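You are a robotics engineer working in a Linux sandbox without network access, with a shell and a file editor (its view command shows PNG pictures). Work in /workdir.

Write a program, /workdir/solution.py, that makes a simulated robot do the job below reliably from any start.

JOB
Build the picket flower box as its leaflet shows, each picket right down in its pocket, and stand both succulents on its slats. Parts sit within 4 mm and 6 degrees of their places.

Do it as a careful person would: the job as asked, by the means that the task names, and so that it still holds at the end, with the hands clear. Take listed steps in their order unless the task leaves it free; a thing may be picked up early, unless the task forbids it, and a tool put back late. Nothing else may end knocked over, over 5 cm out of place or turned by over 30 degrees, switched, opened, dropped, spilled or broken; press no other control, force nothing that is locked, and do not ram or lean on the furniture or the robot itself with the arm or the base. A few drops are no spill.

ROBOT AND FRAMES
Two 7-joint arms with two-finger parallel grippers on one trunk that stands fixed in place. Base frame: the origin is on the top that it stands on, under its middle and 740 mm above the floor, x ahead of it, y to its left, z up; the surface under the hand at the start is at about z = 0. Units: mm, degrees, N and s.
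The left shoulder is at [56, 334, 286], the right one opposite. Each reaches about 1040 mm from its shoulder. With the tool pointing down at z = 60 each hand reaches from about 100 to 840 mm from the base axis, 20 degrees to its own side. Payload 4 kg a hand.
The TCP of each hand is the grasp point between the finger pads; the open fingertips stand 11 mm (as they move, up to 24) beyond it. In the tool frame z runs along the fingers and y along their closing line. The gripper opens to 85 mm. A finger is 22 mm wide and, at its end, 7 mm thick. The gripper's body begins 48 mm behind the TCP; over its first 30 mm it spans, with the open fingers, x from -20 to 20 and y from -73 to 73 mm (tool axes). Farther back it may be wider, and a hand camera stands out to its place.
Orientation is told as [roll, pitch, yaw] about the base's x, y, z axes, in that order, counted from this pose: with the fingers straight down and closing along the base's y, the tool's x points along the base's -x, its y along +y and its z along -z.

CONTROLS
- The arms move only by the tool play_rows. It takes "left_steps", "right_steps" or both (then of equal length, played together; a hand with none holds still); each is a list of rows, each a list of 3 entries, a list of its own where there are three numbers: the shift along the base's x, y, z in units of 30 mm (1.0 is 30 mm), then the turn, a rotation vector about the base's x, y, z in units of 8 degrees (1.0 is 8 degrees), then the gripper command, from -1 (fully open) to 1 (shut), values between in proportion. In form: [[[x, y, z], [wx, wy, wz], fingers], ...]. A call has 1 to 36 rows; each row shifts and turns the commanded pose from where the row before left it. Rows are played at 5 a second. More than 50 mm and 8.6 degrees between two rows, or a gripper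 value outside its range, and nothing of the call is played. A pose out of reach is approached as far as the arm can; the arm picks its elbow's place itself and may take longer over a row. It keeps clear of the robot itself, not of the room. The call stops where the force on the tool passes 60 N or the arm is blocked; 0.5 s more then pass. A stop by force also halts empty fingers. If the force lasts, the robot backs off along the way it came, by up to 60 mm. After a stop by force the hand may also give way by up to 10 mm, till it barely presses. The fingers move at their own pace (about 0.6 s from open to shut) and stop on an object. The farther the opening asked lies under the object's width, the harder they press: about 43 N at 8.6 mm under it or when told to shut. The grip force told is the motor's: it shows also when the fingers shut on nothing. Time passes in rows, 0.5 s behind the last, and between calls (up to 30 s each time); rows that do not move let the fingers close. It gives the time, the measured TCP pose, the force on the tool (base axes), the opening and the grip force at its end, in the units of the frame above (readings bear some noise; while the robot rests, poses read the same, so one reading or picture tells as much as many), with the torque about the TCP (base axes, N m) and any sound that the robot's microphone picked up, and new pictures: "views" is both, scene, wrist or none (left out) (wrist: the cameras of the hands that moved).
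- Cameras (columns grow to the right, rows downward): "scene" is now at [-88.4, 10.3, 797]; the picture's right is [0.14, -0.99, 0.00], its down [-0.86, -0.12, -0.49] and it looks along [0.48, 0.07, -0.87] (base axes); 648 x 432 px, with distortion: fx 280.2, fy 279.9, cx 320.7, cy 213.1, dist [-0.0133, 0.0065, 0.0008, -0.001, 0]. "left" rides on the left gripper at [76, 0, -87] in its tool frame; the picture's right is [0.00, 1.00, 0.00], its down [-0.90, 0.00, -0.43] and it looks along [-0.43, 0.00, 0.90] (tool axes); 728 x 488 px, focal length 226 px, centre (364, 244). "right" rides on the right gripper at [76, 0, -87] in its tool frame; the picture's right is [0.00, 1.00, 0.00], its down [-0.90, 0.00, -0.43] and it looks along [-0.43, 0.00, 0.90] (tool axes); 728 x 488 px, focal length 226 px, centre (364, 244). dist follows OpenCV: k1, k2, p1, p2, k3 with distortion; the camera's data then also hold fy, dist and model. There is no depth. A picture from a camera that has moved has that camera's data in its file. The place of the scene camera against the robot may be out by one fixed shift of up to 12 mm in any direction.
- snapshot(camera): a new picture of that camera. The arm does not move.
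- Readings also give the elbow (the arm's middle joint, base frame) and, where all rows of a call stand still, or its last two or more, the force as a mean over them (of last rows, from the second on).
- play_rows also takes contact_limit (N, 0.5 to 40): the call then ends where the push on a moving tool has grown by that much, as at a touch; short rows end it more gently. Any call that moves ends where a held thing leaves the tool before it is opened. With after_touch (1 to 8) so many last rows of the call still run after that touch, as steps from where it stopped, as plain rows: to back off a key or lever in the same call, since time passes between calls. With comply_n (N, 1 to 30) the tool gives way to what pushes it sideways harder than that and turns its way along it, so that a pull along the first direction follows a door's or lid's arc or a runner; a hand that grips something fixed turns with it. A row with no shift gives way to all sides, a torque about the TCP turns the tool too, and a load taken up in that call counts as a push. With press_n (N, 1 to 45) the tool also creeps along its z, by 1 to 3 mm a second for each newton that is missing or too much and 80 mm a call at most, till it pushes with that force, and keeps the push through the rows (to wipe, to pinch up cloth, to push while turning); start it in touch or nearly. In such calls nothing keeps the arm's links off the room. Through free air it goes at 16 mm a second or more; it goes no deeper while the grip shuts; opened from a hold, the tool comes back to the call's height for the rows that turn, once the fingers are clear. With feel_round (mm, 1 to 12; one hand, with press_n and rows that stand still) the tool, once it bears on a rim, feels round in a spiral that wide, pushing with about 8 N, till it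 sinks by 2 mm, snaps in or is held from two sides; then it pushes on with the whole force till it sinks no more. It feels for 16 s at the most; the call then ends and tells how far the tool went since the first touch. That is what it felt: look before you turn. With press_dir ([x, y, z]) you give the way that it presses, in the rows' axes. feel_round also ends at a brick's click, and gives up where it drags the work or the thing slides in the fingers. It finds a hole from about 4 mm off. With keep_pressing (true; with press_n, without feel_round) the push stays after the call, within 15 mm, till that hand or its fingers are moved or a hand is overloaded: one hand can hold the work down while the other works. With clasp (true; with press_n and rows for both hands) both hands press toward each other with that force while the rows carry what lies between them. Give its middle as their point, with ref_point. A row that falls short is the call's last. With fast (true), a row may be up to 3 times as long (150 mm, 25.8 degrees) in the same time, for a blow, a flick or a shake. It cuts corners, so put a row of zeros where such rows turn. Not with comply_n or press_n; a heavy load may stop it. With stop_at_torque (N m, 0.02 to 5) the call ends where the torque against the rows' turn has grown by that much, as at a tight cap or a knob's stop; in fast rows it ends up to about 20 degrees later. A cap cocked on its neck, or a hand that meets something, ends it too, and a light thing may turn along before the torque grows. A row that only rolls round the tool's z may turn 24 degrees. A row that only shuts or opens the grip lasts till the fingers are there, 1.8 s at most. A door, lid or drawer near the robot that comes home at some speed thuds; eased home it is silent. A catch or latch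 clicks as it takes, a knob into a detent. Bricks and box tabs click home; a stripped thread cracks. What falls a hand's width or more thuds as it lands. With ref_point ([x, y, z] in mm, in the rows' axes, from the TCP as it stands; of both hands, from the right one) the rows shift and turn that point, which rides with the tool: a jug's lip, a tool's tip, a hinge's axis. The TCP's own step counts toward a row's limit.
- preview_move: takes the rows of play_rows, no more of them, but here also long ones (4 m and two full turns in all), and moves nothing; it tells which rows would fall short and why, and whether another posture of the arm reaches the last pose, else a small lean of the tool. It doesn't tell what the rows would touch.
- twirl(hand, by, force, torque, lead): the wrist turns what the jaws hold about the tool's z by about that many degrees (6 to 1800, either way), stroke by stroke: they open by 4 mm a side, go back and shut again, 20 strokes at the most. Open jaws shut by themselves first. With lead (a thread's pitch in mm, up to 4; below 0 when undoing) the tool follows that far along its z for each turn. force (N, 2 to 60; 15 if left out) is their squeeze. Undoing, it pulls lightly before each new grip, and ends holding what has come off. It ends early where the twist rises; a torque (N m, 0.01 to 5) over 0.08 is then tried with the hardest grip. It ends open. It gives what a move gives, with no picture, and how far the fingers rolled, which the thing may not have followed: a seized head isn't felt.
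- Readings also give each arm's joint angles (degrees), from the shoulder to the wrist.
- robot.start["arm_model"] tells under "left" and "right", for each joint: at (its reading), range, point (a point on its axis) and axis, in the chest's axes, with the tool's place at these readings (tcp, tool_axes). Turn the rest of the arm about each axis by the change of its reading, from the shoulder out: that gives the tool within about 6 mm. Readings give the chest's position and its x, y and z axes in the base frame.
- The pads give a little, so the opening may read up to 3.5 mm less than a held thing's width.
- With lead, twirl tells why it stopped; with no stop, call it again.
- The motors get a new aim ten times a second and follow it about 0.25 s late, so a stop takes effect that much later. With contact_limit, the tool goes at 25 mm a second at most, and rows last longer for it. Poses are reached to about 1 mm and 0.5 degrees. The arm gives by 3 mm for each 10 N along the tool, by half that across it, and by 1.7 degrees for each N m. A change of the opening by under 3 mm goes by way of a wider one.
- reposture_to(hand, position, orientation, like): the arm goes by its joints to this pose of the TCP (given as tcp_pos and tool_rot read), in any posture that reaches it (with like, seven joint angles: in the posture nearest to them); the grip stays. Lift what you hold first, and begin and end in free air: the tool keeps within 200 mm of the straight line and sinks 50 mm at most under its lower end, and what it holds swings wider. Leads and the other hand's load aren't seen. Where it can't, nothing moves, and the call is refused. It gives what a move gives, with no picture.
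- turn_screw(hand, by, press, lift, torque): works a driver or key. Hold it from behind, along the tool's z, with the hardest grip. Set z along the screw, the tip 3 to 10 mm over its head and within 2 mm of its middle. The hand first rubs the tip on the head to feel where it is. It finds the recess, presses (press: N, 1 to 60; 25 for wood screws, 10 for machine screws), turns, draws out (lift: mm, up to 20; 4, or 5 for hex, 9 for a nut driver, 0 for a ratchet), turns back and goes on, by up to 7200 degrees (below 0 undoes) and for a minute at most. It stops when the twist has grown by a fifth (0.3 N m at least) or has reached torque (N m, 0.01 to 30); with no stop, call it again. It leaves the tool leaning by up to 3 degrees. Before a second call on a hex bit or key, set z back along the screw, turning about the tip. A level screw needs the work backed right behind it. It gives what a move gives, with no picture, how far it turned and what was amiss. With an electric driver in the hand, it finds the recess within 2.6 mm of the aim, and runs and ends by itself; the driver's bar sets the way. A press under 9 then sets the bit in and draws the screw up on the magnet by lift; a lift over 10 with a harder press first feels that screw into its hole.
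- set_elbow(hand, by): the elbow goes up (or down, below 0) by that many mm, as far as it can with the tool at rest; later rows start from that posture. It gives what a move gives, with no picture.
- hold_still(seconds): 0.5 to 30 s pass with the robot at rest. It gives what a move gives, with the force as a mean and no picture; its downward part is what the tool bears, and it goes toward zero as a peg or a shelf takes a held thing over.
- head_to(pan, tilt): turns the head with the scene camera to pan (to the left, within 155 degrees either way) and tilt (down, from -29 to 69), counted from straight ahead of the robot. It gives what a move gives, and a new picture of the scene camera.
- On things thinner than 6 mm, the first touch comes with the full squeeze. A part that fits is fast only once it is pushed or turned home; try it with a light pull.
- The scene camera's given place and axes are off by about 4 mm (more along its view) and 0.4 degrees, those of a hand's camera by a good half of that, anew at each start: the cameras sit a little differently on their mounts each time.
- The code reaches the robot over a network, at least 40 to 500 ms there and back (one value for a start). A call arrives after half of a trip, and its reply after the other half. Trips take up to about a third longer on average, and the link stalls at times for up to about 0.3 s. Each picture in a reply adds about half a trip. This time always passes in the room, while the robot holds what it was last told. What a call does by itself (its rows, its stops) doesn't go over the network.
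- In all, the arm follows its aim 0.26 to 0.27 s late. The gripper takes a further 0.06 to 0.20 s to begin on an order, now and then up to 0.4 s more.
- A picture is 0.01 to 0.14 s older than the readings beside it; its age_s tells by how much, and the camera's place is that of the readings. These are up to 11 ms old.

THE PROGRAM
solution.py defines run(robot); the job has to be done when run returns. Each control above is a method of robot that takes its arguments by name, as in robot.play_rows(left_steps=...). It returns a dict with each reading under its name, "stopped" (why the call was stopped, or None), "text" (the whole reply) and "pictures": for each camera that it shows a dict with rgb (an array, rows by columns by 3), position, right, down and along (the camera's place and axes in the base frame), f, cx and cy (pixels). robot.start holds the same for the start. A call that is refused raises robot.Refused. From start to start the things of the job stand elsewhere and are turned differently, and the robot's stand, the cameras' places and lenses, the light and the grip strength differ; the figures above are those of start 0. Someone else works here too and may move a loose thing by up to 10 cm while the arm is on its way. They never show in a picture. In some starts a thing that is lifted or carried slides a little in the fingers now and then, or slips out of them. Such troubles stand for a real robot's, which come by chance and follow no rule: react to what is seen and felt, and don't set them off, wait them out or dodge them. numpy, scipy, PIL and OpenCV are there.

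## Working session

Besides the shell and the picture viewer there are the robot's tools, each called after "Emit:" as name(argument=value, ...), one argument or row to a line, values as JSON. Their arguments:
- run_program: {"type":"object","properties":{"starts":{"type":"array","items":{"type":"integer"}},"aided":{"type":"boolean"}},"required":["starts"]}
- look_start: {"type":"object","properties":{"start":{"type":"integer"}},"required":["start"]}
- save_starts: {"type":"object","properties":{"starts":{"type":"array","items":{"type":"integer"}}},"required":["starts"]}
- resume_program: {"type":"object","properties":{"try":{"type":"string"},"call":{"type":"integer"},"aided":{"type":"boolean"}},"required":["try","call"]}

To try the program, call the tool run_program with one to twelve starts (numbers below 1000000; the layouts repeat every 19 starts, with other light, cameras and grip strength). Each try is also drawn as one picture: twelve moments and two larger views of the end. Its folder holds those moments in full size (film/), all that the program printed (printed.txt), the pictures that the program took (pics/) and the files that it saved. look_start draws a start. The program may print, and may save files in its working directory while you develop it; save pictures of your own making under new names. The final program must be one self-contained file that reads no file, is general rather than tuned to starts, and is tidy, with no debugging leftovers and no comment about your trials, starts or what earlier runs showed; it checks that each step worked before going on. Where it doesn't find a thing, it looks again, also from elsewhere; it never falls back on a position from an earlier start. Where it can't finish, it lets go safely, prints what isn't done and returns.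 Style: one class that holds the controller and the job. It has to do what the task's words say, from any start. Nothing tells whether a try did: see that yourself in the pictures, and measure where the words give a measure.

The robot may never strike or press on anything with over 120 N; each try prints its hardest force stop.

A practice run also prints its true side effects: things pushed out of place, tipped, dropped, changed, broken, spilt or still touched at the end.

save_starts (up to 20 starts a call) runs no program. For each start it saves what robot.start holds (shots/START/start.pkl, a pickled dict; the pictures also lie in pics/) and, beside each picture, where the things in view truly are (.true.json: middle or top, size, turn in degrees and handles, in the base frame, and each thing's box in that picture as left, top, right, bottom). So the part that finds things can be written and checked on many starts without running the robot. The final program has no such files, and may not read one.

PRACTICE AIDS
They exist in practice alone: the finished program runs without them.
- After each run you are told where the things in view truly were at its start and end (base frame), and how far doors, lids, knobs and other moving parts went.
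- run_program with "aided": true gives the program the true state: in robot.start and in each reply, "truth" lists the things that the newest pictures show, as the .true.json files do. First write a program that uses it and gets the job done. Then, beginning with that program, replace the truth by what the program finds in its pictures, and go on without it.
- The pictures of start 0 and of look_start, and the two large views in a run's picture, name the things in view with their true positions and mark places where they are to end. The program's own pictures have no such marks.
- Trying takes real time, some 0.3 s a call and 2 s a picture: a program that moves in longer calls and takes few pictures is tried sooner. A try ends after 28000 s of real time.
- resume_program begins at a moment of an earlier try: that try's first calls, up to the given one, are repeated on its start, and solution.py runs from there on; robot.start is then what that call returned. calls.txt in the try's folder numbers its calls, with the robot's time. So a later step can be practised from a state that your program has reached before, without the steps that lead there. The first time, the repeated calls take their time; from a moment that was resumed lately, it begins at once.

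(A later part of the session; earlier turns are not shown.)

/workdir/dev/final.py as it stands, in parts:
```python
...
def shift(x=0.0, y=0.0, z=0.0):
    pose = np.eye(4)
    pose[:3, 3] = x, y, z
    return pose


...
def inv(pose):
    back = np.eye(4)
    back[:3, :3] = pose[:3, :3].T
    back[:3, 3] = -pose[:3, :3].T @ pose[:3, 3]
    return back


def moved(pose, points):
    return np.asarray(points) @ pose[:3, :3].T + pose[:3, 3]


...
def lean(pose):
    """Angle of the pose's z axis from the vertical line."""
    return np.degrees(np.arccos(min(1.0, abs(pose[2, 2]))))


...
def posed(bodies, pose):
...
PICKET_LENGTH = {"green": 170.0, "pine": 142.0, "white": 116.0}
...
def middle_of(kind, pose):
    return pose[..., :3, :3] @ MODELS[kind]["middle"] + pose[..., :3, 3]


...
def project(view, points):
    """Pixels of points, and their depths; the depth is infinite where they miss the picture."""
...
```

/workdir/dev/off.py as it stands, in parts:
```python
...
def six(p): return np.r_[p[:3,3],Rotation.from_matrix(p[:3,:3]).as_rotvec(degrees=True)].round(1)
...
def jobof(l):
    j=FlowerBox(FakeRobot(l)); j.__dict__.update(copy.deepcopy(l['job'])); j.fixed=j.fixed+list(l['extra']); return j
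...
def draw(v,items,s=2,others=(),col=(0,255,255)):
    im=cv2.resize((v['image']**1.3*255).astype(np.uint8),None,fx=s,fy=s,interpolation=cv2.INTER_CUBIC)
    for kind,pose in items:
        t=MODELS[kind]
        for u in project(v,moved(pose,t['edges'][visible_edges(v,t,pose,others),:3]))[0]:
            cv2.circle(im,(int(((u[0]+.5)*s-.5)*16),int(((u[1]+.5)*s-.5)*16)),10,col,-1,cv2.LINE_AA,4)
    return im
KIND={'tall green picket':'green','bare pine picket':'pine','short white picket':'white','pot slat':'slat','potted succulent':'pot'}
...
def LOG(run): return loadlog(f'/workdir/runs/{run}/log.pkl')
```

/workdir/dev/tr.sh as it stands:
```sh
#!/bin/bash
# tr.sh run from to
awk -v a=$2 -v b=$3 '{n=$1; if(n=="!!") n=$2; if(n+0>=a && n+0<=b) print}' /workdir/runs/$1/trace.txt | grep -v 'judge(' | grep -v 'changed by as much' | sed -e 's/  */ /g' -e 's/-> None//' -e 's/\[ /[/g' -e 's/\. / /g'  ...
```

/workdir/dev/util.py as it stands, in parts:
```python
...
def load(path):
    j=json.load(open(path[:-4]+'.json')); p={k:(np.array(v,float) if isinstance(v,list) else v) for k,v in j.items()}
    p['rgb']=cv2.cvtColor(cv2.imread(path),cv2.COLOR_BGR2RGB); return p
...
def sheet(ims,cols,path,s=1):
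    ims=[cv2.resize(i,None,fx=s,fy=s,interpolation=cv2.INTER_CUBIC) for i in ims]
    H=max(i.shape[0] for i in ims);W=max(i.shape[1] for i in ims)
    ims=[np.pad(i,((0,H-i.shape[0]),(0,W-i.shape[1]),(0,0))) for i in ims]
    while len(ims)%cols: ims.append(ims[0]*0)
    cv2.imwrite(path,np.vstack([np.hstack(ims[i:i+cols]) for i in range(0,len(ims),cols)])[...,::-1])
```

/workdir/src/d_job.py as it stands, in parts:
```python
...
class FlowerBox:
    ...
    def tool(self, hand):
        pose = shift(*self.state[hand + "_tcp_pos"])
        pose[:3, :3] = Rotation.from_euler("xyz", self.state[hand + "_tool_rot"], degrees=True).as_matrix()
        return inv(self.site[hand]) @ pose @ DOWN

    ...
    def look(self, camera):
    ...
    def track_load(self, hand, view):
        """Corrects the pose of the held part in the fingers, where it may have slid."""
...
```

Emit:
run_program(
  starts=[2,7,12,14,16,17,18,5],
  aided=true,
)

```text
start 2: the program ran to its end; ended at 995 s after 404 calls; force stops 0; side effects: none; picture: runs/009_start2/film.png
truly, at the start (base frame, mm): pot slat middle [330.0, 245.0, 19.0], turned 0.0 degrees; potted succulent middle [258.0, -467.0, 48.0], turned 148.0 degrees; pot slat middle [314.0, 166.0, 19.0], turned -178.0 degrees; potted succulent middle [451.0, -401.0, 48.0], turned 167.0 degrees; tall green picket middle [476.0, 105.0, 97.0], turned -90.0 degrees; tall green picket middle [476.0, -305.0, 97.0], turned -90.0 degrees; bare pine picket middle [418.0, 105.0, 83.0], turned -90.0 degrees; bare pine picket middle [418.0, -305.0, 83.0], turned -90.0 degrees; bare pine picket middle [302.0, 105.0, 83.0], turned -90.0 degrees; bare pine picket middle [360.0, -305.0, 83.0], turned -90.0 degrees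; short white picket middle [244.0, 105.0, 70.0], turned -90.0 degrees; short white picket middle [360.0, 105.0, 70.0], turned -90.0 degrees; short white picket middle [244.0, -305.0, 70.0], turned -90.0 degrees; short white picket middle [302.0, -305.0, 70.0], turned -90.0 degrees; flower box leaflet middle [641.0, -135.0, 133.0], turned -92.0 degrees; flower box frame middle [315.0, -100.0, 43.0], turned -90.0 degrees
truly, at the end (base frame, mm): pot slat middle [339.0, -99.0, 73.0], turned 90.0 degrees; potted succulent middle [315.0, -140.0, 116.0], turned -152.0 degrees; pot slat middle [292.0, -100.0, 73.0], turned -90.0 degrees; potted succulent middle [315.0, -60.0, 116.0], turned 169.0 degrees; tall green picket middle [246.0, -99.0, 107.0], turned 90.0 degrees; tall green picket middle [384.0, -100.0, 107.0], turned -90.0 degrees; bare pine picket middle [246.0, -41.0, 93.0], turned 90.0 degrees; bare pine picket middle [384.0, -158.0, 93.0], turned 90.0 degrees; bare pine picket middle [384.0, -41.0, 93.0], turned -90.0 degrees; bare pine picket middle [246.0, -159.0, 93.0], turned 90.0 degrees; short white picket middle [286.0, -1.0, 80.0], turned -180.0 degrees; short white picket middle [345.0, -2.0, 80.0], turned 0.0 degrees; short white picket middle [285.0, -198.0, 80.0], turned -1.0 degrees; short white picket middle [344.0, -199.0, 80.0], turned 0.0 degrees
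 62 detour(<slat [ -1. 265.5 12. 0. 0. 2.3] L>, seat(slat [-23. 0. 66.])) -> None 
 62 drag(<slat [ -1. 265.5 12. 0. 0. 2.3] L>, seat(slat [-23. 0. 66.])) -> None <slat [ -1. 290.5 12. 0. 0. 2.3] L LOST>
 67 hunt(<slat [ -1. 290.5 12. 0. 0. 2.3] L LOST>) -> None <slat [ 0.1 288.9 12. 0. 0. 2.5] L> cpu5
calls 404 clock 994.7 probes 15

start 7: the program ran to its end; ended at 1275 s after 548 calls; force stops 0; side effects: none; picture: runs/009_start7/film.png
truly, at the start (base frame, mm): pot slat middle [330.0, 295.0, 19.0], turned 0.0 degrees; potted succulent middle [241.0, -341.0, 48.0], turned -129.0 degrees; pot slat middle [330.0, 235.0, 19.0], turned 0.0 degrees; potted succulent middle [431.0, -468.0, 26.0], turned -162.0 degrees; tall green picket middle [476.0, 155.0, 97.0], turned -90.0 degrees; tall green picket middle [476.0, -255.0, 97.0], turned -90.0 degrees; bare pine picket middle [418.0, 155.0, 83.0], turned -90.0 degrees; bare pine picket middle [418.0, -255.0, 83.0], turned -90.0 degrees; bare pine picket middle [302.0, 155.0, 83.0], turned -90.0 degrees; bare pine picket middle [360.0, -255.0, 83.0], turned -90.0 degrees; short white picket middle [244.0, 155.0, 70.0], turned -90.0 degrees; short white picket middle [360.0, 155.0, 70.0], turned -90.0 degrees; short white picket middle [244.0, -255.0, 70.0], turned -90.0 degrees; short white picket middle [302.0, -255.0, 70.0], turned -90.0 degrees; flower box leaflet middle [643.0, -19.0, 133.0], turned -90.0 degrees; flower box frame middle [315.0, -50.0, 43.0], turned -90.0 degrees
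truly, at the end (base frame, mm): pot slat middle [291.0, -51.0, 73.0], turned -90.0 degrees; potted succulent middle [314.0, -9.0, 116.0], turned -163.0 degrees; pot slat middle [338.0, -50.0, 73.0], turned 90.0 degrees; potted succulent middle [319.0, -90.0, 116.0], turned -34.0 degrees; tall green picket middle [247.0, -50.0, 107.0], turned 90.0 degrees; tall green picket middle [384.0, -51.0, 107.0], turned 90.0 degrees; bare pine picket middle [383.0, 9.0, 93.0], turned 90.0 degrees; bare pine picket middle [383.0, -109.0, 93.0], turned 90.0 degrees; bare pine picket middle [245.0, 9.0, 93.0], turned -90.0 degrees; bare pine picket middle [246.0, -108.0, 93.0], turned 90.0 degrees; short white picket middle [344.0, 48.0, 80.0], turned -180.0 degrees; short white picket middle [286.0, 48.0, 80.0], turned 0.0 degrees; short white picket middle [345.0, -148.0, 80.0], turned 0.0 degrees; short white picket middle [286.0, -148.0, 80.0], turned 0.0 degrees
 417 pick(move(right <pot [ 114.1 -381.3 18.6 59.3 61.7 -72.4] L> cost 133 grip [ -26.3 -0. 45.6 -173.9 -0. -46.6] open 74/65 to [
 422 hunt(<pot [ 129.2 -384.9 18.6 72.8 52.3 -89. ] L LOST>) -> None <pot [ 113.7 -381. 18.6 59.3 61.8 -72.4] L> cpu8
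 428 pick(move(right <pot [ 113.7 -381. 18.6 59.3 61.8 -72.4] L> cost 129 grip [ -26.3 -0. 45.6 -173.9 -0. -46.6] open 74/65 to [ 
 431 hunt(<pot [ 128.5 -384.3 18.6 72.2 52.8 -88.2] L LOST>) -> None <pot [ 114.2 -381.2 18.6 59.5 61.6 -72.7] L> cpu8
 437 pick(move(right <pot [ 114.2 -381.2 18.6 59.5 61.6 -72.7] L> cost 129 grip [ -26.3 -0. 45.6 -173.9 -0. -46.6] open 74/65 to [
 440 hunt(<pot [ 128. -383.7 18.6 71.6 53.2 -87.5] L LOST>) -> None <pot [ 113.8 -380.9 18.6 59.3 61.7 -72.5] L> cpu8
 446 pick(move(right <pot [ 113.8 -380.9 18.6 59.3 61.7 -72.5] L> cost 129 grip [ -26.3 0. 45.6 -173.9 -0. -46.6] open 74/65 to [ 
 449 hunt(<pot [ 128.7 -384.8 18.6 72.3 52.8 -88.3] L LOST>) -> None <pot [ 113.8 -381.2 18.6 59.4 61.7 -72.5] L> cpu8
calls 548 clock 1274.8 probes 16

start 12: the program ran to its end; ended at 1336 s after 509 calls; force stops 0; side effects: none; picture: runs/009_start12/film.png
truly, at the start (base frame, mm): pot slat middle [330.0, 245.0, 19.0], turned 0.0 degrees; potted succulent middle [141.0, -395.0, 26.0], turned 87.0 degrees; pot slat middle [330.0, 185.0, 19.0], turned 0.0 degrees; potted succulent middle [367.0, -378.0, 48.0], turned -178.0 degrees; tall green picket middle [476.0, 105.0, 97.0], turned -90.0 degrees; tall green picket middle [476.0, -305.0, 97.0], turned -90.0 degrees; bare pine picket middle [418.0, 105.0, 83.0], turned -90.0 degrees; bare pine picket middle [418.0, -305.0, 83.0], turned -90.0 degrees; bare pine picket middle [302.0, 105.0, 83.0], turned -90.0 degrees; bare pine picket middle [360.0, -305.0, 83.0], turned -90.0 degrees; short white picket middle [244.0, 105.0, 70.0], turned -90.0 degrees; short white picket middle [360.0, 105.0, 70.0], turned -90.0 degrees; short white picket middle [244.0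, -305.0, 70.0], turned -90.0 degrees; short white picket middle [302.0, -305.0, 70.0], turned -90.0 degrees; flower box leaflet middle [639.0, -71.0, 133.0], turned -92.0 degrees; picket board middle [360.0, -100.0, 19.0], turned -90.0 degrees
truly, at the end (base frame, mm): pot slat middle [293.0, -101.0, 73.0], turned 90.0 degrees; potted succulent middle [141.0, -395.0, 26.0], turned 87.0 degrees; pot slat middle [339.0, -100.0, 73.0], turned 90.0 degrees; potted succulent middle [314.0, -58.0, 116.0], turned -178.0 degrees; tall green picket middle [246.0, -100.0, 107.0], turned -90.0 degrees; tall green picket middle [385.0, -99.0, 107.0], turned 90.0 degrees; bare pine picket middle [247.0, -42.0, 93.0], turned -90.0 degrees; bare pine picket middle [385.0, -158.0, 93.0], turned 90.0 degrees; bare pine picket middle [384.0, -42.0, 93.0], turned 90.0 degrees; bare pine picket middle [247.0, -158.0, 93.0], turned 90.0 degrees; short white picket middle [344.0, -2.0, 80.0], turned 0.0 degrees; short white picket middle [285.0, -2.0, 80.0], turned 0.0 degrees; short white picket middle [286.0, -199.0, 80.0], turned 0.0 degrees; short white picket middle [345.0, -199.0, 80.0], turned -180.0 degrees
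Stopped early: a succulent could not be put in its place
Not done: the succulent at x 0, y -40 of the frame
137 STOP stopped in row 17 (right hand): the held thing left the tool; the commanded pose is now th
137 travel RAISED the part slipped out of the fingers
 137 hunt(<green [ 10.8 110.4 190.6 0.1 0. -167.3] S LOST>) -> None <green [ 55.8 142.3 12. 0. 0. -14.9] L> cpu5
 315 pick(move(left <white [ -71.8 -205. 12. -0.1 0.2 90.2] S> cost 53 grip [ -0. -0. 94. -0. -180. -0.] open 30/30 to [ -29.3 -98
 318 hunt(<white [ -71.8 -205. 12. -0.1 0.2 90.2] S LOST>) -> None <white [ -71.3 -205.3 12. -0.5 0.1 90.1] S> cpu11
 327 pick(move(left <white [ -71.3 -205.3 12. -0.5 0.1 90.1] S> cost 57 grip [ -0. -0. 94. -0. -180. -0.] open 30/30 to [ -29.3 -9
 333 hunt(<white [ -71.3 -205.3 12. -0.5 0.1 90.1] S LOST>) -> None <white [ -71.5 -205.6 12. -0.7 0.5 89.9] S> cpu11
 342 pick(move(left <white [ -71.5 -205.6 12. -0.7 0.5 89.9] S> cost 56 grip [ 0. 0. 94. 0. 180. 0.] open 30/30 to [ -29.3 -98.3 2
calls 509 clock 1336.1 probes 14

start 14: the program ran to its end; ended at 1021 s after 416 calls; force stops 0; side effects: none; picture: runs/009_start14/film.png
truly, at the start (base frame, mm): pot slat middle [330.0, 295.0, 19.0], turned 0.0 degrees; potted succulent middle [162.0, -227.0, 27.0], turned -136.0 degrees; pot slat middle [330.0, 235.0, 19.0], turned 0.0 degrees; potted succulent middle [390.0, -365.0, 48.0], turned -10.0 degrees; tall green picket middle [476.0, 155.0, 97.0], turned -90.0 degrees; tall green picket middle [476.0, -255.0, 97.0], turned -90.0 degrees; bare pine picket middle [418.0, 155.0, 83.0], turned -90.0 degrees; bare pine picket middle [418.0, -255.0, 83.0], turned -90.0 degrees; bare pine picket middle [302.0, 155.0, 83.0], turned -90.0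 degrees; bare pine picket middle [360.0, -255.0, 83.0], turned -90.0 degrees; short white picket middle [244.0, 155.0, 70.0], turned -90.0 degrees; short white picket middle [360.0, 155.0, 70.0], turned -90.0 degrees; short white picket middle [244.0, -255.0, 70.0], turned -90.0 degrees; short white picket middle [302.0, -255.0, 70.0], turned -90.0 degrees; flower box leaflet middle [651.0, -17.0, 133.0], turned -88.0 degrees; flower box frame middle [315.0, -50.0, 43.0], turned -90.0 degrees
truly, at the end (base frame, mm): pot slat middle [292.0, -51.0, 73.0], turned -90.0 degrees; potted succulent middle [314.0, -88.0, 116.0], turned 168.0 degrees; pot slat middle [338.0, -50.0, 73.0], turned 90.0 degrees; potted succulent middle [314.0, -10.0, 116.0], turned -10.0 degrees; tall green picket middle [247.0, -49.0, 107.0], turned 90.0 degrees; tall green picket middle [384.0, -49.0, 107.0], turned 90.0 degrees; bare pine picket middle [384.0, 8.0, 93.0], turned 90.0 degrees; bare pine picket middle [246.0, -108.0, 93.0], turned -90.0 degrees; bare pine picket middle [247.0, 9.0, 93.0], turned -90.0 degrees; bare pine picket middle [383.0, -108.0, 93.0], turned -90.0 degrees; short white picket middle [344.0, 48.0, 80.0], turned -180.0 degrees; short white picket middle [286.0, 48.0, 80.0], turned 0.0 degrees; short white picket middle [286.0, -148.0, 80.0], turned 0.0 degrees; short white picket middle [345.0, -148.0, 80.0], turned 180.0 degrees
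 369 detour(<pot [-122.4 -194.8 18.6 -97.5 26.9 119.1] L>, seat(pot [ 0. -40. 80.])) -> move(left <pot [-122.4 -194.8 18.6 -97.5 2
calls 416 clock 1021.3 probes 16

start 16: the program ran to its end; ended at 1323 s after 529 calls; force stops 0; side effects: none; picture: runs/009_start16/film.png
truly, at the start (base frame, mm): pot slat middle [330.0, 395.0, 19.0], turned 0.0 degrees; potted succulent middle [150.0, -277.0, 26.0], turned 93.0 degrees; pot slat middle [330.0, 335.0, 19.0], turned 0.0 degrees; potted succulent middle [377.0, -367.0, 26.0], turned -4.0 degrees; tall green picket middle [476.0, 255.0, 97.0], turned -90.0 degrees; tall green picket middle [476.0, -155.0, 97.0], turned -90.0 degrees; bare pine picket middle [418.0, 255.0, 83.0], turned -90.0 degrees; bare pine picket middle [418.0, -155.0, 83.0], turned -90.0 degrees; bare pine picket middle [302.0, 255.0, 83.0], turned -90.0 degrees; bare pine picket middle [360.0, -155.0, 83.0], turned -90.0 degrees; short white picket middle [244.0, 255.0, 70.0], turned -90.0 degrees; short white picket middle [360.0, 255.0, 70.0], turned -90.0 degrees; short white picket middle [244.0, -155.0, 70.0], turned -90.0 degrees; short white picket middle [302.0, -155.0, 70.0], turned -90.0 degrees; flower box frame middle [315.0, 50.0, 43.0], turned -90.0 degrees; picket board middle [360.0, 50.0, 19.0], turned -90.0 degrees
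truly, at the end (base frame, mm): pot slat middle [340.0, 50.0, 73.0], turned -90.0 degrees; potted succulent middle [150.0, -277.0, 26.0], turned 93.0 degrees; pot slat middle [293.0, 49.0, 73.0], turned -90.0 degrees; potted succulent middle [315.0, 90.0, 116.0], turned 138.0 degrees; tall green picket middle [385.0, 50.0, 107.0], turned 90.0 degrees; tall green picket middle [247.0, 49.0, 107.0], turned 90.0 degrees; bare pine picket middle [385.0, 109.0, 93.0], turned 90.0 degrees; bare pine picket middle [247.0, -9.0, 93.0], turned -90.0 degrees; bare pine picket middle [248.0, 109.0, 93.0], turned 90.0 degrees; bare pine picket middle [384.0, -9.0, 93.0], turned -90.0 degrees; short white picket middle [346.0, -47.0, 80.0], turned 180.0 degrees; short white picket middle [287.0, 148.0, 80.0], turned 0.0 degrees; short white picket middle [287.0, -48.0, 80.0], turned 0.0 degrees; short white picket middle [346.0, 148.0, 80.0], turned 0.0 degrees
Stopped early: a succulent could not be put in its place
Not done: the succulent at x 0, y -40 of the frame
 344 pick(move(right <pot [ 63.6 -379.4 18.6 61.9 60.1 -75.7] L> cost 102 grip [ -26.3 -0. 45.6 -173.9 -0. -46.6] open 74/74 to [ 
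 347 hunt(<pot [ 45.9 -384.1 18.6 49.3 67.2 -60.2] L LOST>) -> None <pot [ 61.9 -380.5 18.6 61.6 60.3 -75.3] L> cpu9
 353 pick(move(right <pot [ 61.9 -380.5 18.6 61.6 60.3 -75.3] L> cost 102 grip [ -26.3 -0. 45.6 -173.9 -0. -46.6] open 74/74 to [ 
 356 hunt(<pot [ 80.2 -384.9 18.6 75.8 49.9 -92.6] L LOST>) -> None <pot [ 61.7 -380.1 18.6 61.3 60.5 -74.9] L> cpu9
 362 pick(move(right <pot [ 61.7 -380.1 18.6 61.3 60.5 -74.9] L> cost 102 grip [ -26.3 -0. 45.6 -173.9 -0. -46.6] open 74/74 to [ 
 365 hunt(<pot [ 45.1 -385.5 18.6 48.6 67.5 -59.4] L LOST>) -> None <pot [ 61.7 -380.1 18.6 61.4 60.4 -75. ] L> cpu8
 371 pick(move(right <pot [ 61.7 -380.1 18.6 61.4 60.4 -75. ] L> cost 102 grip [ -26.3 -0. 45.6 -173.9 -0. -46.6] open 74/74 to [ 
 374 hunt(<pot [ 46.2 -383. 18.6 48.7 67.5 -59.5] L LOST>) -> None <pot [ 62.2 -380.3 18.6 61.8 60.2 -75.5] L> cpu9
calls 529 clock 1322.7 probes 20

start 17: the program ran to its end; ended at 1055 s after 480 calls; force stops 0; side effects: none; picture: runs/009_start17/film.png
truly, at the start (base frame, mm): pot slat middle [330.0, 345.0, 19.0], turned 0.0 degrees; potted succulent middle [265.0, -280.0, 48.0], turned -101.0 degrees; pot slat middle [340.0, 270.0, 19.0], turned 175.0 degrees; potted succulent middle [427.0, -318.0, 48.0], turned 107.0 degrees; tall green picket middle [476.0, 205.0, 97.0], turned -90.0 degrees; tall green picket middle [476.0, -205.0, 97.0], turned -90.0 degrees; bare pine picket middle [418.0, 205.0, 83.0], turned -90.0 degrees; bare pine picket middle [418.0, -205.0, 83.0], turned -90.0 degrees; bare pine picket middle [302.0, 205.0, 83.0], turned -90.0 degrees; bare pine picket middle [360.0, -205.0, 83.0], turned -90.0 degrees; short white picket middle [244.0, 205.0, 70.0], turned -90.0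 degrees; short white picket middle [360.0, 205.0, 70.0], turned -90.0 degrees; short white picket middle [244.0, -205.0, 70.0], turned -90.0 degrees; short white picket middle [302.0, -205.0, 70.0], turned -90.0 degrees; flower box leaflet middle [639.0, -98.0, 133.0], turned -91.0 degrees; flower box frame middle [315.0, 0.0, 43.0], turned -90.0 degrees
truly, at the end (base frame, mm): pot slat middle [339.0, 1.0, 73.0], turned -90.0 degrees; potted succulent middle [314.0, -41.0, 116.0], turned -130.0 degrees; pot slat middle [292.0, 0.0, 73.0], turned -90.0 degrees; potted succulent middle [314.0, 42.0, 116.0], turned 107.0 degrees; tall green picket middle [246.0, -1.0, 107.0], turned 91.0 degrees; tall green picket middle [384.0, -1.0, 107.0], turned 90.0 degrees; bare pine picket middle [384.0, 59.0, 93.0], turned -90.0 degrees; bare pine picket middle [246.0, -59.0, 93.0], turned -90.0 degrees; bare pine picket middle [246.0, 58.0, 93.0], turned 90.0 degrees; bare pine picket middle [384.0, -59.0, 93.0], turned -90.0 degrees; short white picket middle [344.0, 98.0, 80.0], turned -179.0 degrees; short white picket middle [285.0, 97.0, 80.0], turned -180.0 degrees; short white picket middle [345.0, -98.0, 80.0], turned 0.0 degrees; short white picket middle [287.0, -99.0, 80.0], turned 0.0 degrees

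calls 480 clock 1054.6 probes 17

start 18: the program ran to its end; ended at 3064 s after 1358 calls; force stops 0; side effects: none; picture: runs/009_start18/film.png
truly, at the start (base frame, mm): pot slat middle [330.0, 345.0, 19.0], turned 0.0 degrees; potted succulent middle [146.0, -369.0, 26.0], turned -136.0 degrees; pot slat middle [330.0, 285.0, 19.0], turned 0.0 degrees; potted succulent middle [401.0, -286.0, 48.0], turned -25.0 degrees; tall green picket middle [476.0, 205.0, 97.0], turned -90.0 degrees; tall green picket middle [476.0, -205.0, 97.0], turned -90.0 degrees; bare pine picket middle [418.0, 205.0, 83.0], turned -90.0 degrees; bare pine picket middle [418.0, -205.0, 83.0], turned -90.0 degrees; bare pine picket middle [302.0, 205.0, 83.0], turned -90.0 degrees; bare pine picket middle [360.0, -205.0, 83.0], turned -90.0 degrees; short white picket middle [244.0, 205.0, 70.0], turned -90.0 degrees; short white picket middle [360.0, 205.0, 70.0], turned -90.0 degrees; short white picket middle [244.0, -205.0, 70.0], turned -90.0 degrees; short white picket middle [302.0, -205.0, 70.0], turned -90.0 degrees; flower box leaflet middle [643.0, 76.0, 133.0], turned -87.0 degrees; flower box frame middle [315.0, 0.0, 43.0], turned -90.0 degrees
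truly, at the end (base frame, mm): pot slat middle [297.0, 1.0, 76.0], turned -90.0 degrees; potted succulent middle [146.0, -369.0, 26.0], turned -136.0 degrees; pot slat middle [342.0, 2.0, 78.0], turned 90.0 degrees; potted succulent middle [401.0, -285.0, 48.0], turned -25.0 degrees; tall green picket middle [386.0, 1.0, 114.0], turned -90.0 degrees; tall green picket middle [247.0, 1.0, 108.0], turned 90.0 degrees; bare pine picket middle [388.0, 61.0, 100.0], turned -90.0 degrees; bare pine picket middle [250.0, -57.0, 94.0], turned -90.0 degrees; bare pine picket middle [250.0, 60.0, 94.0], turned 90.0 degrees; bare pine picket middle [387.0, -57.0, 100.0], turned -90.0 degrees; short white picket middle [398.0, -168.0, 44.0], turned 180.0 degrees; short white picket middle [290.0, 100.0, 83.0], turned 180.0 degrees; short white picket middle [349.0, 100.0, 86.0], turned 0.0 degrees; short white picket middle [367.0, -171.0, 74.0], turned 90.0 degrees
Stopped early: a white picket could not be put in its place
Not done: the white picket at x -29, y -98 of the frame
Not done: the white picket at x 29, y -98 of the frame
Not done: the succulent at x 0, y 40 of the frame
Not done: the succulent at x 0, y -40 of the frame
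 320 put(right, seat(white [-29.3 -98.3 22. ]), [-29.3 -98.3 22. -0. -0. 0. ]) -> False cpu4
 496 put(right, seat(white [ -13. -205. 12.]), [ -13. -205. 12. -0. -0. -90.]) -> False cpu3
 670 hunt(<white [ 44.4 -207.2 4.2 -0.3 0.3 90. ] S LOST>) -> None <white [ -12.8 -204.4 12. -1.9 1.6 90.1] S> cpu12
 685 put(right, seat(white [-29.3 -98.3 22. ]), [ -29.3 -98.3 22. -0. -0. -180. ]) -> False cpu4
 850 put(right, seat(white [ -13. -205. 12.]), [ -13. -205. 12. 0. 0. 90.]) -> False cpu4
 980 put(right, seat(white [ -13. -205. 12.]), [ -13. -205. 12. -0. -0. -90.]) -> False cpu4
 1125 put(right, seat(white [ 45. -205. 12.]), [ 45. -205. 12. 0. 0. 90.]) -> False cpu3
 1333 hunt(<white [ 48.3 -196.4 14.5 1.4 0.6 -89.9] S LOST>) -> None <white [-147.4 -344.1 6. 2.3 126.2 126.2] L> cpu10
calls 1358 clock 3063.1 probes 112

start 5: the program ran to its end; ended at 1067 s after 414 calls; force stops 0; side effects: none; picture: runs/009_start5/film.png
truly, at the start (base frame, mm): pot slat middle [330.0, 295.0, 19.0], turned 0.0 degrees; potted succulent middle [258.0, -334.0, 48.0], turned -155.0 degrees; pot slat middle [330.0, 235.0, 19.0], turned 0.0 degrees; potted succulent middle [393.0, -324.0, 48.0], turned 178.0 degrees; tall green picket middle [476.0, 155.0, 97.0], turned -90.0 degrees; tall green picket middle [476.0, -255.0, 97.0], turned -90.0 degrees; bare pine picket middle [418.0, 155.0, 83.0], turned -90.0 degrees; bare pine picket middle [418.0, -255.0, 83.0], turned -90.0 degrees; bare pine picket middle [302.0, 155.0, 83.0], turned -90.0 degrees; bare pine picket middle [360.0, -255.0, 83.0], turned -90.0 degrees; short white picket middle [244.0, 155.0, 70.0], turned -90.0 degrees; short white picket middle [360.0, 155.0, 70.0], turned -90.0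 degrees; short white picket middle [244.0, -255.0, 70.0], turned -90.0 degrees; short white picket middle [302.0, -255.0, 70.0], turned -90.0 degrees; flower box leaflet middle [642.0, 29.0, 133.0], turned -92.0 degrees; flower box frame middle [315.0, -50.0, 43.0], turned -90.0 degrees
truly, at the end (base frame, mm): pot slat middle [294.0, -50.0, 73.0], turned -90.0 degrees; potted succulent middle [314.0, -90.0, 116.0], turned -124.0 degrees; pot slat middle [340.0, -49.0, 73.0], turned 90.0 degrees; potted succulent middle [315.0, -10.0, 116.0], turned 178.0 degrees; tall green picket middle [247.0, -50.0, 107.0], turned 90.0 degrees; tall green picket middle [384.0, -49.0, 107.0], turned 90.0 degrees; bare pine picket middle [385.0, 9.0, 93.0], turned 90.0 degrees; bare pine picket middle [247.0, -108.0, 93.0], turned -90.0 degrees; bare pine picket middle [247.0, 9.0, 93.0], turned -90.0 degrees; bare pine picket middle [384.0, -109.0, 93.0], turned -90.0 degrees; short white picket middle [345.0, 48.0, 80.0], turned -180.0 degrees; short white picket middle [287.0, 49.0, 80.0], turned 0.0 degrees; short white picket middle [287.0, -148.0, 80.0], turned 0.0 degrees; short white picket middle [346.0, -148.0, 80.0], turned 0.0 degrees

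calls 414 clock 1066.6 probes 15
```

```bash
cd /workdir; cat > dev/frame.py <<'E'
exec(open('/workdir/dev/off.py').read())
L=pickle.load(open(f'/workdir/runs/{sys.argv[1]}/log.pkl','rb'));last=None
for i,l in enumerate(L):
    f=[(t['centre'],t['yaw']) for t in l['truth'] or [] if 'frame' in t['name']]
    if f and f!=last: print(i,l['call'],f,six(l['job']['site']['right']));last=f
E
python dev/frame.py 009_start18 | head -30; dev/tr.sh 009_start18 285 345 170 | grep -v 'travel(' | grep -v 'spot(' | head -50
```

```text
1 10 [([315.0, 0.0, 43.0], -90.0)] [309.1   5.2   0.    0.    0.   -0.1]
17 110 [([316.0, 0.0, 43.0], -90.0)] [314.6   0.    0.    0.    0.   -0.1]
26 185 [([315.0, 0.0, 43.0], -90.0)] [315.2   0.1   0.    0.    0.   -0.1]
35 259 [([316.0, 0.0, 43.0], -90.0)] [315.2  -0.2   0.    0.    0.   -0.1]
48 386 [([316.0, 1.0, 43.0], -90.0)] [315.7  -0.2   0.    0.    0.   -0.1]
84 711 [([316.0, -42.0, 181.0], -90.0)] [315.7   0.8   0.    0.    0.   -0. ]
85 719 [([320.0, -1.0, 51.0], -90.0)] [315.7   0.8   0.    0.    0.   -0. ]
86 731 [([321.0, 1.0, 47.0], -90.0)] [316.2   1.2   0.    0.    0.   -0. ]
91 793 [([321.0, 2.0, 47.0], -90.0)] [319.    1.9   0.    0.    0.    0.2]
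 285 confirm(<white [-71.8 -203.9 12 0.8 -0.1 90.1] S>, [view39]) -> True <white [-72.5 -204.5 12 -0.3 0.1 90 ] S>
 289 put(left, seat(white [29.3 98.3 22 ]), [29.3 98.3 22 0 0 -180 ]) -> True 
 292 track_load(left, view40)  [0.9 -0.2 93.8 0 179.7 0 ]
 293 sink( 55.00, 5.00, 5) -> 56.90 off [0.1 1.1] F [-0.7, 0.4, -0.2] T [0.0, -0.01, 0.01]
 295 sink( 47.00, 3.00, 4) -> 47.10 off [0 1] F [-0.3, 0.7, 0.3] T [0.0, 0.01, 0.04]
 301 sink( 36.00, 1.20, 5) -> 36.30 off [-0.3 0.2] F [0.2, -0.4, -0.3] T [-0.03, 0.0, 0.0]
 302 sink( 5, 5.00, 12) -> 4.80 off [-0.4 -0.2] F [-1.4, -0.3, 0.4] T [0.01, -0.02, -0.03]
 303 sink( -9, 1.20, 4) -> 0.70 off [-0.3 -0.3] F [0.8, -0.8, 0.3] T [0.0, 0.03, -0.01]
 304 release(left, 30.00)  
 306 inspect([<white [29.3 98.3 22 0 0 -180 ] S seated>], left)  
 309 track_frame(view41)  [317.2 0.4 0 0 0 0.1]
 309 is_seated(<white [29.3 98.3 22 0 0 -180 ] S seated>, [view41]) -> True 
309 fill(seat(white [-29.3 -98.3 22 ])) RAISED a white picket could not be put in its place
 309 pick(move(right <white [-70.7 203.9 12 -0.3 1 89.5] S> cost 44 grip [0 0 94 -180 0 0] open 30/30 to [-29.3 -98.3 22 0 0 0 ])) -> True gap 11.8
 311 reposture(left, [23.9 439.9 340 180 -0.2 0 ])  q[-4 -2 17 102 0 80 21]
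 316 confirm(<white [-70.7 203.9 12 -0.3 1 89.5] S>, [view42]) -> True <white [-72.2 204.7 12 0.3 -0.4 90.1] S>
 320 put(right, seat(white [-29.3 -98.3 22 ]), [-29.3 -98.3 22 0 0 0 ]) -> False cpu4
 323 track_load(right, view43)  [-7.7 0.3 98.2 -179.9 0 -5 ]
 324 sink( 55.00, 5.00, 5) -> 56.55 off [0.2 -0.9] F [0.1, 0.2, -1.1] T [-0.01, -0.03, -0.02]
 326 sink( 47.00, 3.00, 4) -> 46.75 off [-0.1 -1.3] F [-0.1, 0.4, -0.5] T [-0.01, 0.01, -0.01]
 328 sink( 36.00, 1.20, 5) -> 36.45 off [0 0.3] F [0.3, 0.6, -0.3] T [0.01, -0.02, -0.02]
 329 sink( 5, 5.00, 12) -> 36.05 off [0 0.6] F [0.4, -0.4, 1.1] T [-0.03, -0.01, -0.04]
 330 sink( -9, 1.20, 4) -> 36.15 off [-0.1 0.5] F [0.3, 0.5, -0.1] T [-0.01, 0.02, -0.02]
 334 track_load(right, view44)  [-7.6 0.4 98.6 -179.9 0 -4.9]
 334 track_frame(view44)  [317.3 0.1 0 0 0 0.1]
 335 sink( 55.00, 5.00, 5) -> 54.84 off [-0.3 -1.3] F [0.3, 0.1, -0.2] T [-0.01, 0.01, -0.01]
 336 sink( 47.00, 3.00, 4) -> 47.84 off [-0.1 -1 ] F [-0.1, 0.6, -0.9] T [0.02, 0.01, 0.01]
 339 sink( 36.00, 1.20, 5) -> 35.84 off [0.3 0.7] F [0.6, 1.0, 1.0] T [0.03, -0.01, -0.01]
 340 sink( 5, 5.00, 12) -> 35.84 off [0.2 0.8] F [0.2, -1.3, 0.7] T [-0.02, 0.0, 0.0]
 341 sink( -9, 1.20, 4) -> 35.84 off [0.1 0.7] F [0.0, -0.5, 1.0] T [0.01, 0.01, 0.01]
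 345 track_load(right, view45)  [-7.5 0.5 98.6 -179.9 0 -4.8]
 345 track_frame(view45)  [317.3 0.2 0 0 0 0.2]
```

```bash
cd /workdir && cat > dev/held.py <<'E'
exec(open('/workdir/dev/off.py').read())
# held.py RUN idx... : in-hand estimate against the truth, and crops
L=LOG(sys.argv[1]);ims=[]
for i in map(int,sys.argv[2:]):
    l=L[i];j=jobof(l)
    if not j.held: continue
    v=j.look(l['cam']);tool=j.tool(l['cam']);k=j.held['kind'];site=j.site[l['cam']]
    before=j.in_hand.copy()
    j.track_load(l['cam'],v)
    c=[t for t in l['truth'] if KIND.get(t['name'])==k];m=middle_of(k,site@tool@before);t=min(c,key=lambda t:np.linalg.norm(t['centre']-m))
    R=(site@tool)[:3,:3]
    print(i,l['call'],k,six(before),six(j.in_hand),'err(tool) before',(m-t['centre'])@R,'after',(middle_of(k,site@tool@j.in_hand)-t['centre'])@R,{a:b for a,b in t.items() if a not in('name','centre','box')})
    ims.append(draw(v,[(k,tool@j.in_hand)],2.2)[200:950,610:990])
sheet(ims,len(ims),'/tmp/s.png')
E
python dev/held.py 009_start18 40 43 44 83 84; dev/tr.sh 009_start18 686 735 170 | grep -v 'travel(' | grep -v 'spot(' | head -30
```

```text
40 292 white [  0.1   0.   94.4   0.  179.8   0. ] [  0.9  -0.2  93.8   0.  179.7   0. ] err(tool) before [-0.6 -0.4  0.2] after [ 0.4 -0.6 -0.4] {'size': [50.0, 12.0, 116.0], 'yaw': 0.0, 'tilt': 0, 'foot_top_z': [187.0, 303.0]}
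43 323 white [  -0.3   -0.    94.7 -180.    -0.    -0.5] [  -7.7    0.3   98.2 -179.9   -0.    -5. ] err(tool) before [-1.1  0.3  0.6] after [-5.7  0.6  4.2] {'size': [50.0, 12.0, 116.0], 'yaw': 180.0, 'tilt': 1, 'foot_top_z': [186.0, 303.0]}
44 334 white [  -7.7    0.3   98.2 -179.9   -0.    -5. ] [  -7.6    0.4   98.6 -179.9   -0.    -4.9] err(tool) before [-5.7 -0.2  3.2] after [-5.6 -0.   3.6] {'size': [50.0, 12.0, 116.0], 'yaw': 180.0, 'tilt': 2, 'foot_top_z': [189.0, 307.0]}
83 699 white [ -1.4   0.1  93.3   0.  180.    0. ] [ -1.7   0.   92.7   0.  179.7   0. ] err(tool) before [ 4.1 -0.1  1.4] after [ 4.  -0.2  0.8] {'size': [50.0, 12.0, 116.0], 'yaw': 0.0, 'tilt': 5, 'foot_top_z': [185.0, 305.0]}
84 711 white [ -1.7   0.   92.7   0.  179.7   0. ] [  -7.6    0.    89.9   -0.  -179.5   -0. ] err(tool) before [4.3 0.  0.8] after [-2.4  0.  -1.9] {'size': [50.0, 12.0, 116.0], 'yaw': 0.0, 'tilt': 5, 'foot_top_z': [185.0, 305.0]}
 688 track_load(right, view82)  [-1.4 0.1 93.3 0 180 0 ]
 689 sink( 55.00, 5.00, 5) -> 55.58 off [-0.9 -1.4] F [-0.1, -0.2, -0.7] T [0.0, 0.02, 0.01]
 691 sink( 47.00, 3.00, 4) -> 46.58 off [-0.2 -1.5] F [-0.4, 0.0, -0.1] T [0.0, -0.01, 0.03]
 693 sink( 36.00, 1.20, 5) -> 36.68 off [0.5 0.1] F [-0.5, -0.3, 2.3] T [-0.04, 0.02, 0.0]
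 694 sink( 5, 5.00, 12) -> 35.78 off [-0.2 0.2] F [0.3, 1.1, -0.4] T [0.0, 0.02, -0.02]
 695 sink( -9, 1.20, 4) -> 33.58 off [-0.7 0 ] F [-1.4, -0.8, 0.5] T [-0.03, 0.11, 0.01]
 699 track_load(right, view83)  [-1.7 0 92.7 0 179.7 0 ]
 699 track_frame(view83)  [317.4 1.2 0 0 0 0.3]
 700 sink( 55.00, 5.00, 5) -> 55.38 off [0 -0.9] F [-0.1, 0.0, -0.6] T [0.0, 0.0, -0.04]
 701 sink( 47.00, 3.00, 4) -> 46.68 off [0.2 -0.6] F [-0.5, -0.2, -0.2] T [-0.01, -0.02, 0.02]
 705 sink( 36.00, 1.20, 5) -> 36.18 off [-0.2 0.7] F [-0.6, -0.2, -0.3] T [0.0, 0.09, 0.04]
 706 sink( 5, 5.00, 12) -> 12.70 off [-1 1] F [0.3, -0.3, -4.5] T [0.01, 0.34, -0.06]
 707 sink( -9, 1.20, 4) -> 12.90 off [-1 1] F [0.6, -0.7, 0.1] T [-0.06, 0.34, -0.05]
 711 track_load(right, view84)  [-7.6 0 89.9 0 -179.5 0 ]
 711 track_frame(view84)  [317.4 1.2 0 0 0 0.3]
 713 sink( 55.00, 5.00, 5) -> 56.00 off [1 -0.8] F [-0.8, -0.9, -6.1] T [-0.41, -0.03, 0.02]
 715 sink( 47.00, 3.00, 4) -> 54.71 off [-0.1 0.7] F [-0.1, -1.2, -0.2] T [-0.05, 0.0, -0.01]
 719 track_load(right, view85)  [-8.5 0.2 90.3 0 -179.5 0 ]
 719 track_frame(view85)  [317.8 1.6 0 0 0 0.3]
 720 sink( 55.00, 5.00, 5) -> 55.36 off [-0.2 -0.4] F [-0.7, -0.1, -0.1] T [-0.03, -0.03, -0.04]
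 721 sink( 47.00, 3.00, 4) -> 49.00 off [2.1 -2.4] F [0.2, -0.9, 0.5] T [-0.01, -0.07, 0.02]
 727 sink( 36.00, 1.20, 5) -> 44.50 off [0.1 1.4] F [-0.1, -2.4, 1.4] T [-0.2, 0.01, -0.01]
 731 track_load(right, view86)  [-8.5 0.2 90.3 0 -179.4 0 ]
 731 track_frame(view86)  [318.1 2 0 0 0 0.4]
 732 sink( 55.00, 5.00, 5) -> 55.66 off [0.6 -0.4] F [0.4, 0.6, -0.6] T [-0.02, -0.01, 0.02]
 733 sink( 47.00, 3.00, 4) -> 46.56 off [1 -0.1] F [0.0, -0.1, -0.5] T [0.02, 0.0, -0.03]
```

View /tmp/s.png

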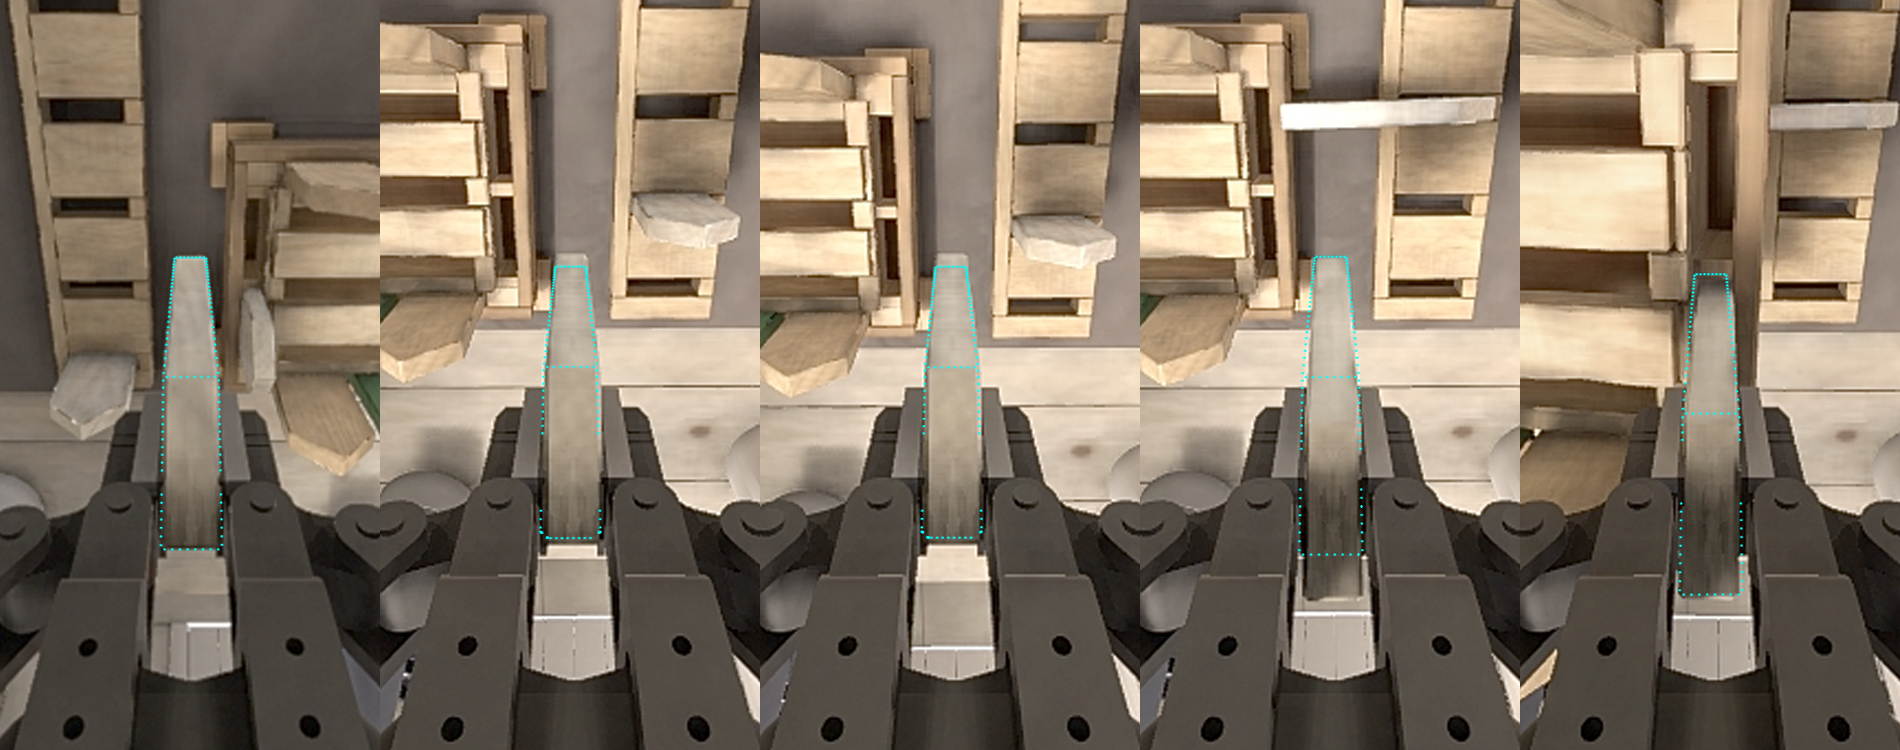

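```bash
cd /workdir && cat > dev/strips.py <<'E'
exec(open('/workdir/dev/off.py').read())
import glob
# collects all held-picket views with truth
out=[]
for d in sorted(glob.glob('/workdir/runs/00[789]_start*')+glob.glob('/workdir/runs/01*_start*')):
    L=pickle.load(open(d+'/log.pkl','rb'));prev=None;n=0
    for i,l in enumerate(L):
        h=l['job']['held']
        if not h or l['cam']=='scene' or h['kind'] not in PICKET_LENGTH or h['width']!=12 or not l['truth']: prev=None;continue
        n=n+1 if prev else 0;prev=1
        l['pic']['rgb']=cv2.imdecode(l['pic']['rgb'],1)
        j=jobof(l);tool=j.tool(l['cam']);k=h['kind'];site=j.site[l['cam']]
        c=[t for t in l['truth'] if KIND.get(t['name'])==k];m=middle_of(k,site@tool@j.in_hand)
        if not c: continue
        t=min(c,key=lambda t:np.linalg.norm(t['centre']-m))
        if np.linalg.norm(t['centre']-m)>25: continue
        v=j.look(l['cam']);v['pose']=inv(tool)@v['pose'];v['screens']=posed(v['screens'],inv(tool));v['image']=(v['image']**2*255).round().astype(np.uint8)[:,300:430];v['centre']=v['centre']-(300,0)
        out.append(dict(name=d[14:]+':%d'%i,n=n,kind=k,in_hand=j.in_hand,view=v,true=moved(inv(site@tool),np.array(t['centre'],float)),tilt=t.get('tilt'),tool=tool))
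pickle.dump(out,open('/tmp/strips.pkl','wb'));print(len(out),sum(o['n']==0 for o in out))
E
python dev/strips.py; cat > /tmp/a.py <<'E'
exec(open('/workdir/dev/off.py').read())
S=pickle.load(open('/tmp/strips.pkl','rb'))
for s in S:
    if s['name']=='009_start18:43':
        v=s['view'];k=s['kind'];p=s['in_hand'];half=25*np.sign(p[0,0]);Ln=PICKET_LENGTH[k]
        px=project(v,moved(p,[(half,0,0),(half,0,Ln-24),(0,0,Ln)]))[0];print(px)
        c=int(px[:,0].mean())
        for r in px[:,1].astype(int): print(r-8,v['image'][r-8:r+14,c-2:c+3,1].mean(1).round().astype(int))
first=[s for s in S if s['n']==0]
e=np.array([s['true']-middle_of(s['kind'],s['in_hand']) for s in first])
print(len(e),np.median(e,0),np.percentile(np.abs(e),[50,90,99],axis=0))
for s,d in zip(first,e):
    if np.abs(d).max()>2.4 or s['tilt']>1: print(s['name'],s['kind'],d,s['tilt'],'grip tilt %.0f'%lean(s['tool']))
E
python /tmp/a.py
```

```text
367 151
[[ 63.1 204.7]
 [ 62.8 256.8]
 [ 62.7 336. ]]
196 [ 90  89  93 100 101 101 103 100 100  87 131 155 155 145 140 144 127 134 137 143 140 142]
248 [153 151 153 150 150 151 149 148 149 145 135 133 136 135 134 134 130 130 130 130 133 133]
327 [ 62  59  60  58  56  53  47  45  45  52  42  98 216 195 194 193 193 201  96 107 111 111]
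151 [ 0.4 -0.  -0. ] [[ 0.6  0.2  0.3]
 [ 1.6  0.5  0.7]
 [ 3.4  0.7 10.8]]
007_start1:72 white [ 2.5 -0.4  0.3] 0 grip tilt 0
007_start1:80 white [ 2.6  0.4 -0.2] 0 grip tilt 0
007_start1:84 white [ 2.6  0.4 -0.2] 0 grip tilt 0
007_start1:89 white [5.4 0.4 0.1] 0 grip tilt 1
007_start1:112 white [2.5 0.1 0.6] 0 grip tilt 12
008_start1:30 green [-1.8 -0.6  8.9] 0 grip tilt 0
008_start1:39 pine [-0.9 -0.6  4.4] 1 grip tilt 0
008_start1:49 white [1.2 0.3 3.2] 1 grip tilt 0
008_start2:50 pine [0.7 0.1 9. ] 0 grip tilt 0
008_start2:86 white [ 0.  -0.1 12.6] 1 grip tilt 0
009_start12:28 pine [-0.1 -0.2  5.4] 0 grip tilt 0
009_start18:82 white [-4.2 -0.1 -2.2] 5 grip tilt 0
009_start2:26 pine [ 1.1  0.7 20.4] 1 grip tilt 0
009_start2:29 pine [-0.2 -0.   4.7] 0 grip tilt 0
009_start2:47 white [ 1.5 -0.3  6.4] 1 grip tilt 0
009_start7:24 pine [0.3 0.1 2.8] 0 grip tilt 0
```

```bash
cd /workdir && cat > /tmp/a.py <<'E'
exec(open('/workdir/dev/off.py').read())
S=[s for s in pickle.load(open('/tmp/strips.pkl','rb')) if s['n']==0][5:149:2]
ims=[]
for s in S:
    v=s['view'];k=s['kind'];p=s['in_hand'];half=25*np.sign(p[0,0]);Ln=PICKET_LENGTH[k]
    d=s['true']-middle_of(k,p);p=shift(z=d[2] if abs(d[2])>2 else 0)@p
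    px=project(v,moved(p,[(half,0,0),(half,0,Ln-24),(0,0,Ln)]))[0];c=int(px[:,0].mean());im=(np.sqrt(v['image']/255)*255).astype(np.uint8)
    parts=[im[int(r)-a:int(r)+a,c-20:c+21].copy() for r,a in zip(px[[0,2],1],(22,22))]
    for q in parts: q[22,:3]=q[22,-3:]=(255,0,0);q[0]=0;q[:,0]=0
    ims.append(np.vstack(parts))
sheet(ims,18,'/tmp/s.png',2.6)
E
python /tmp/a.py
```

```text
(no output)
```

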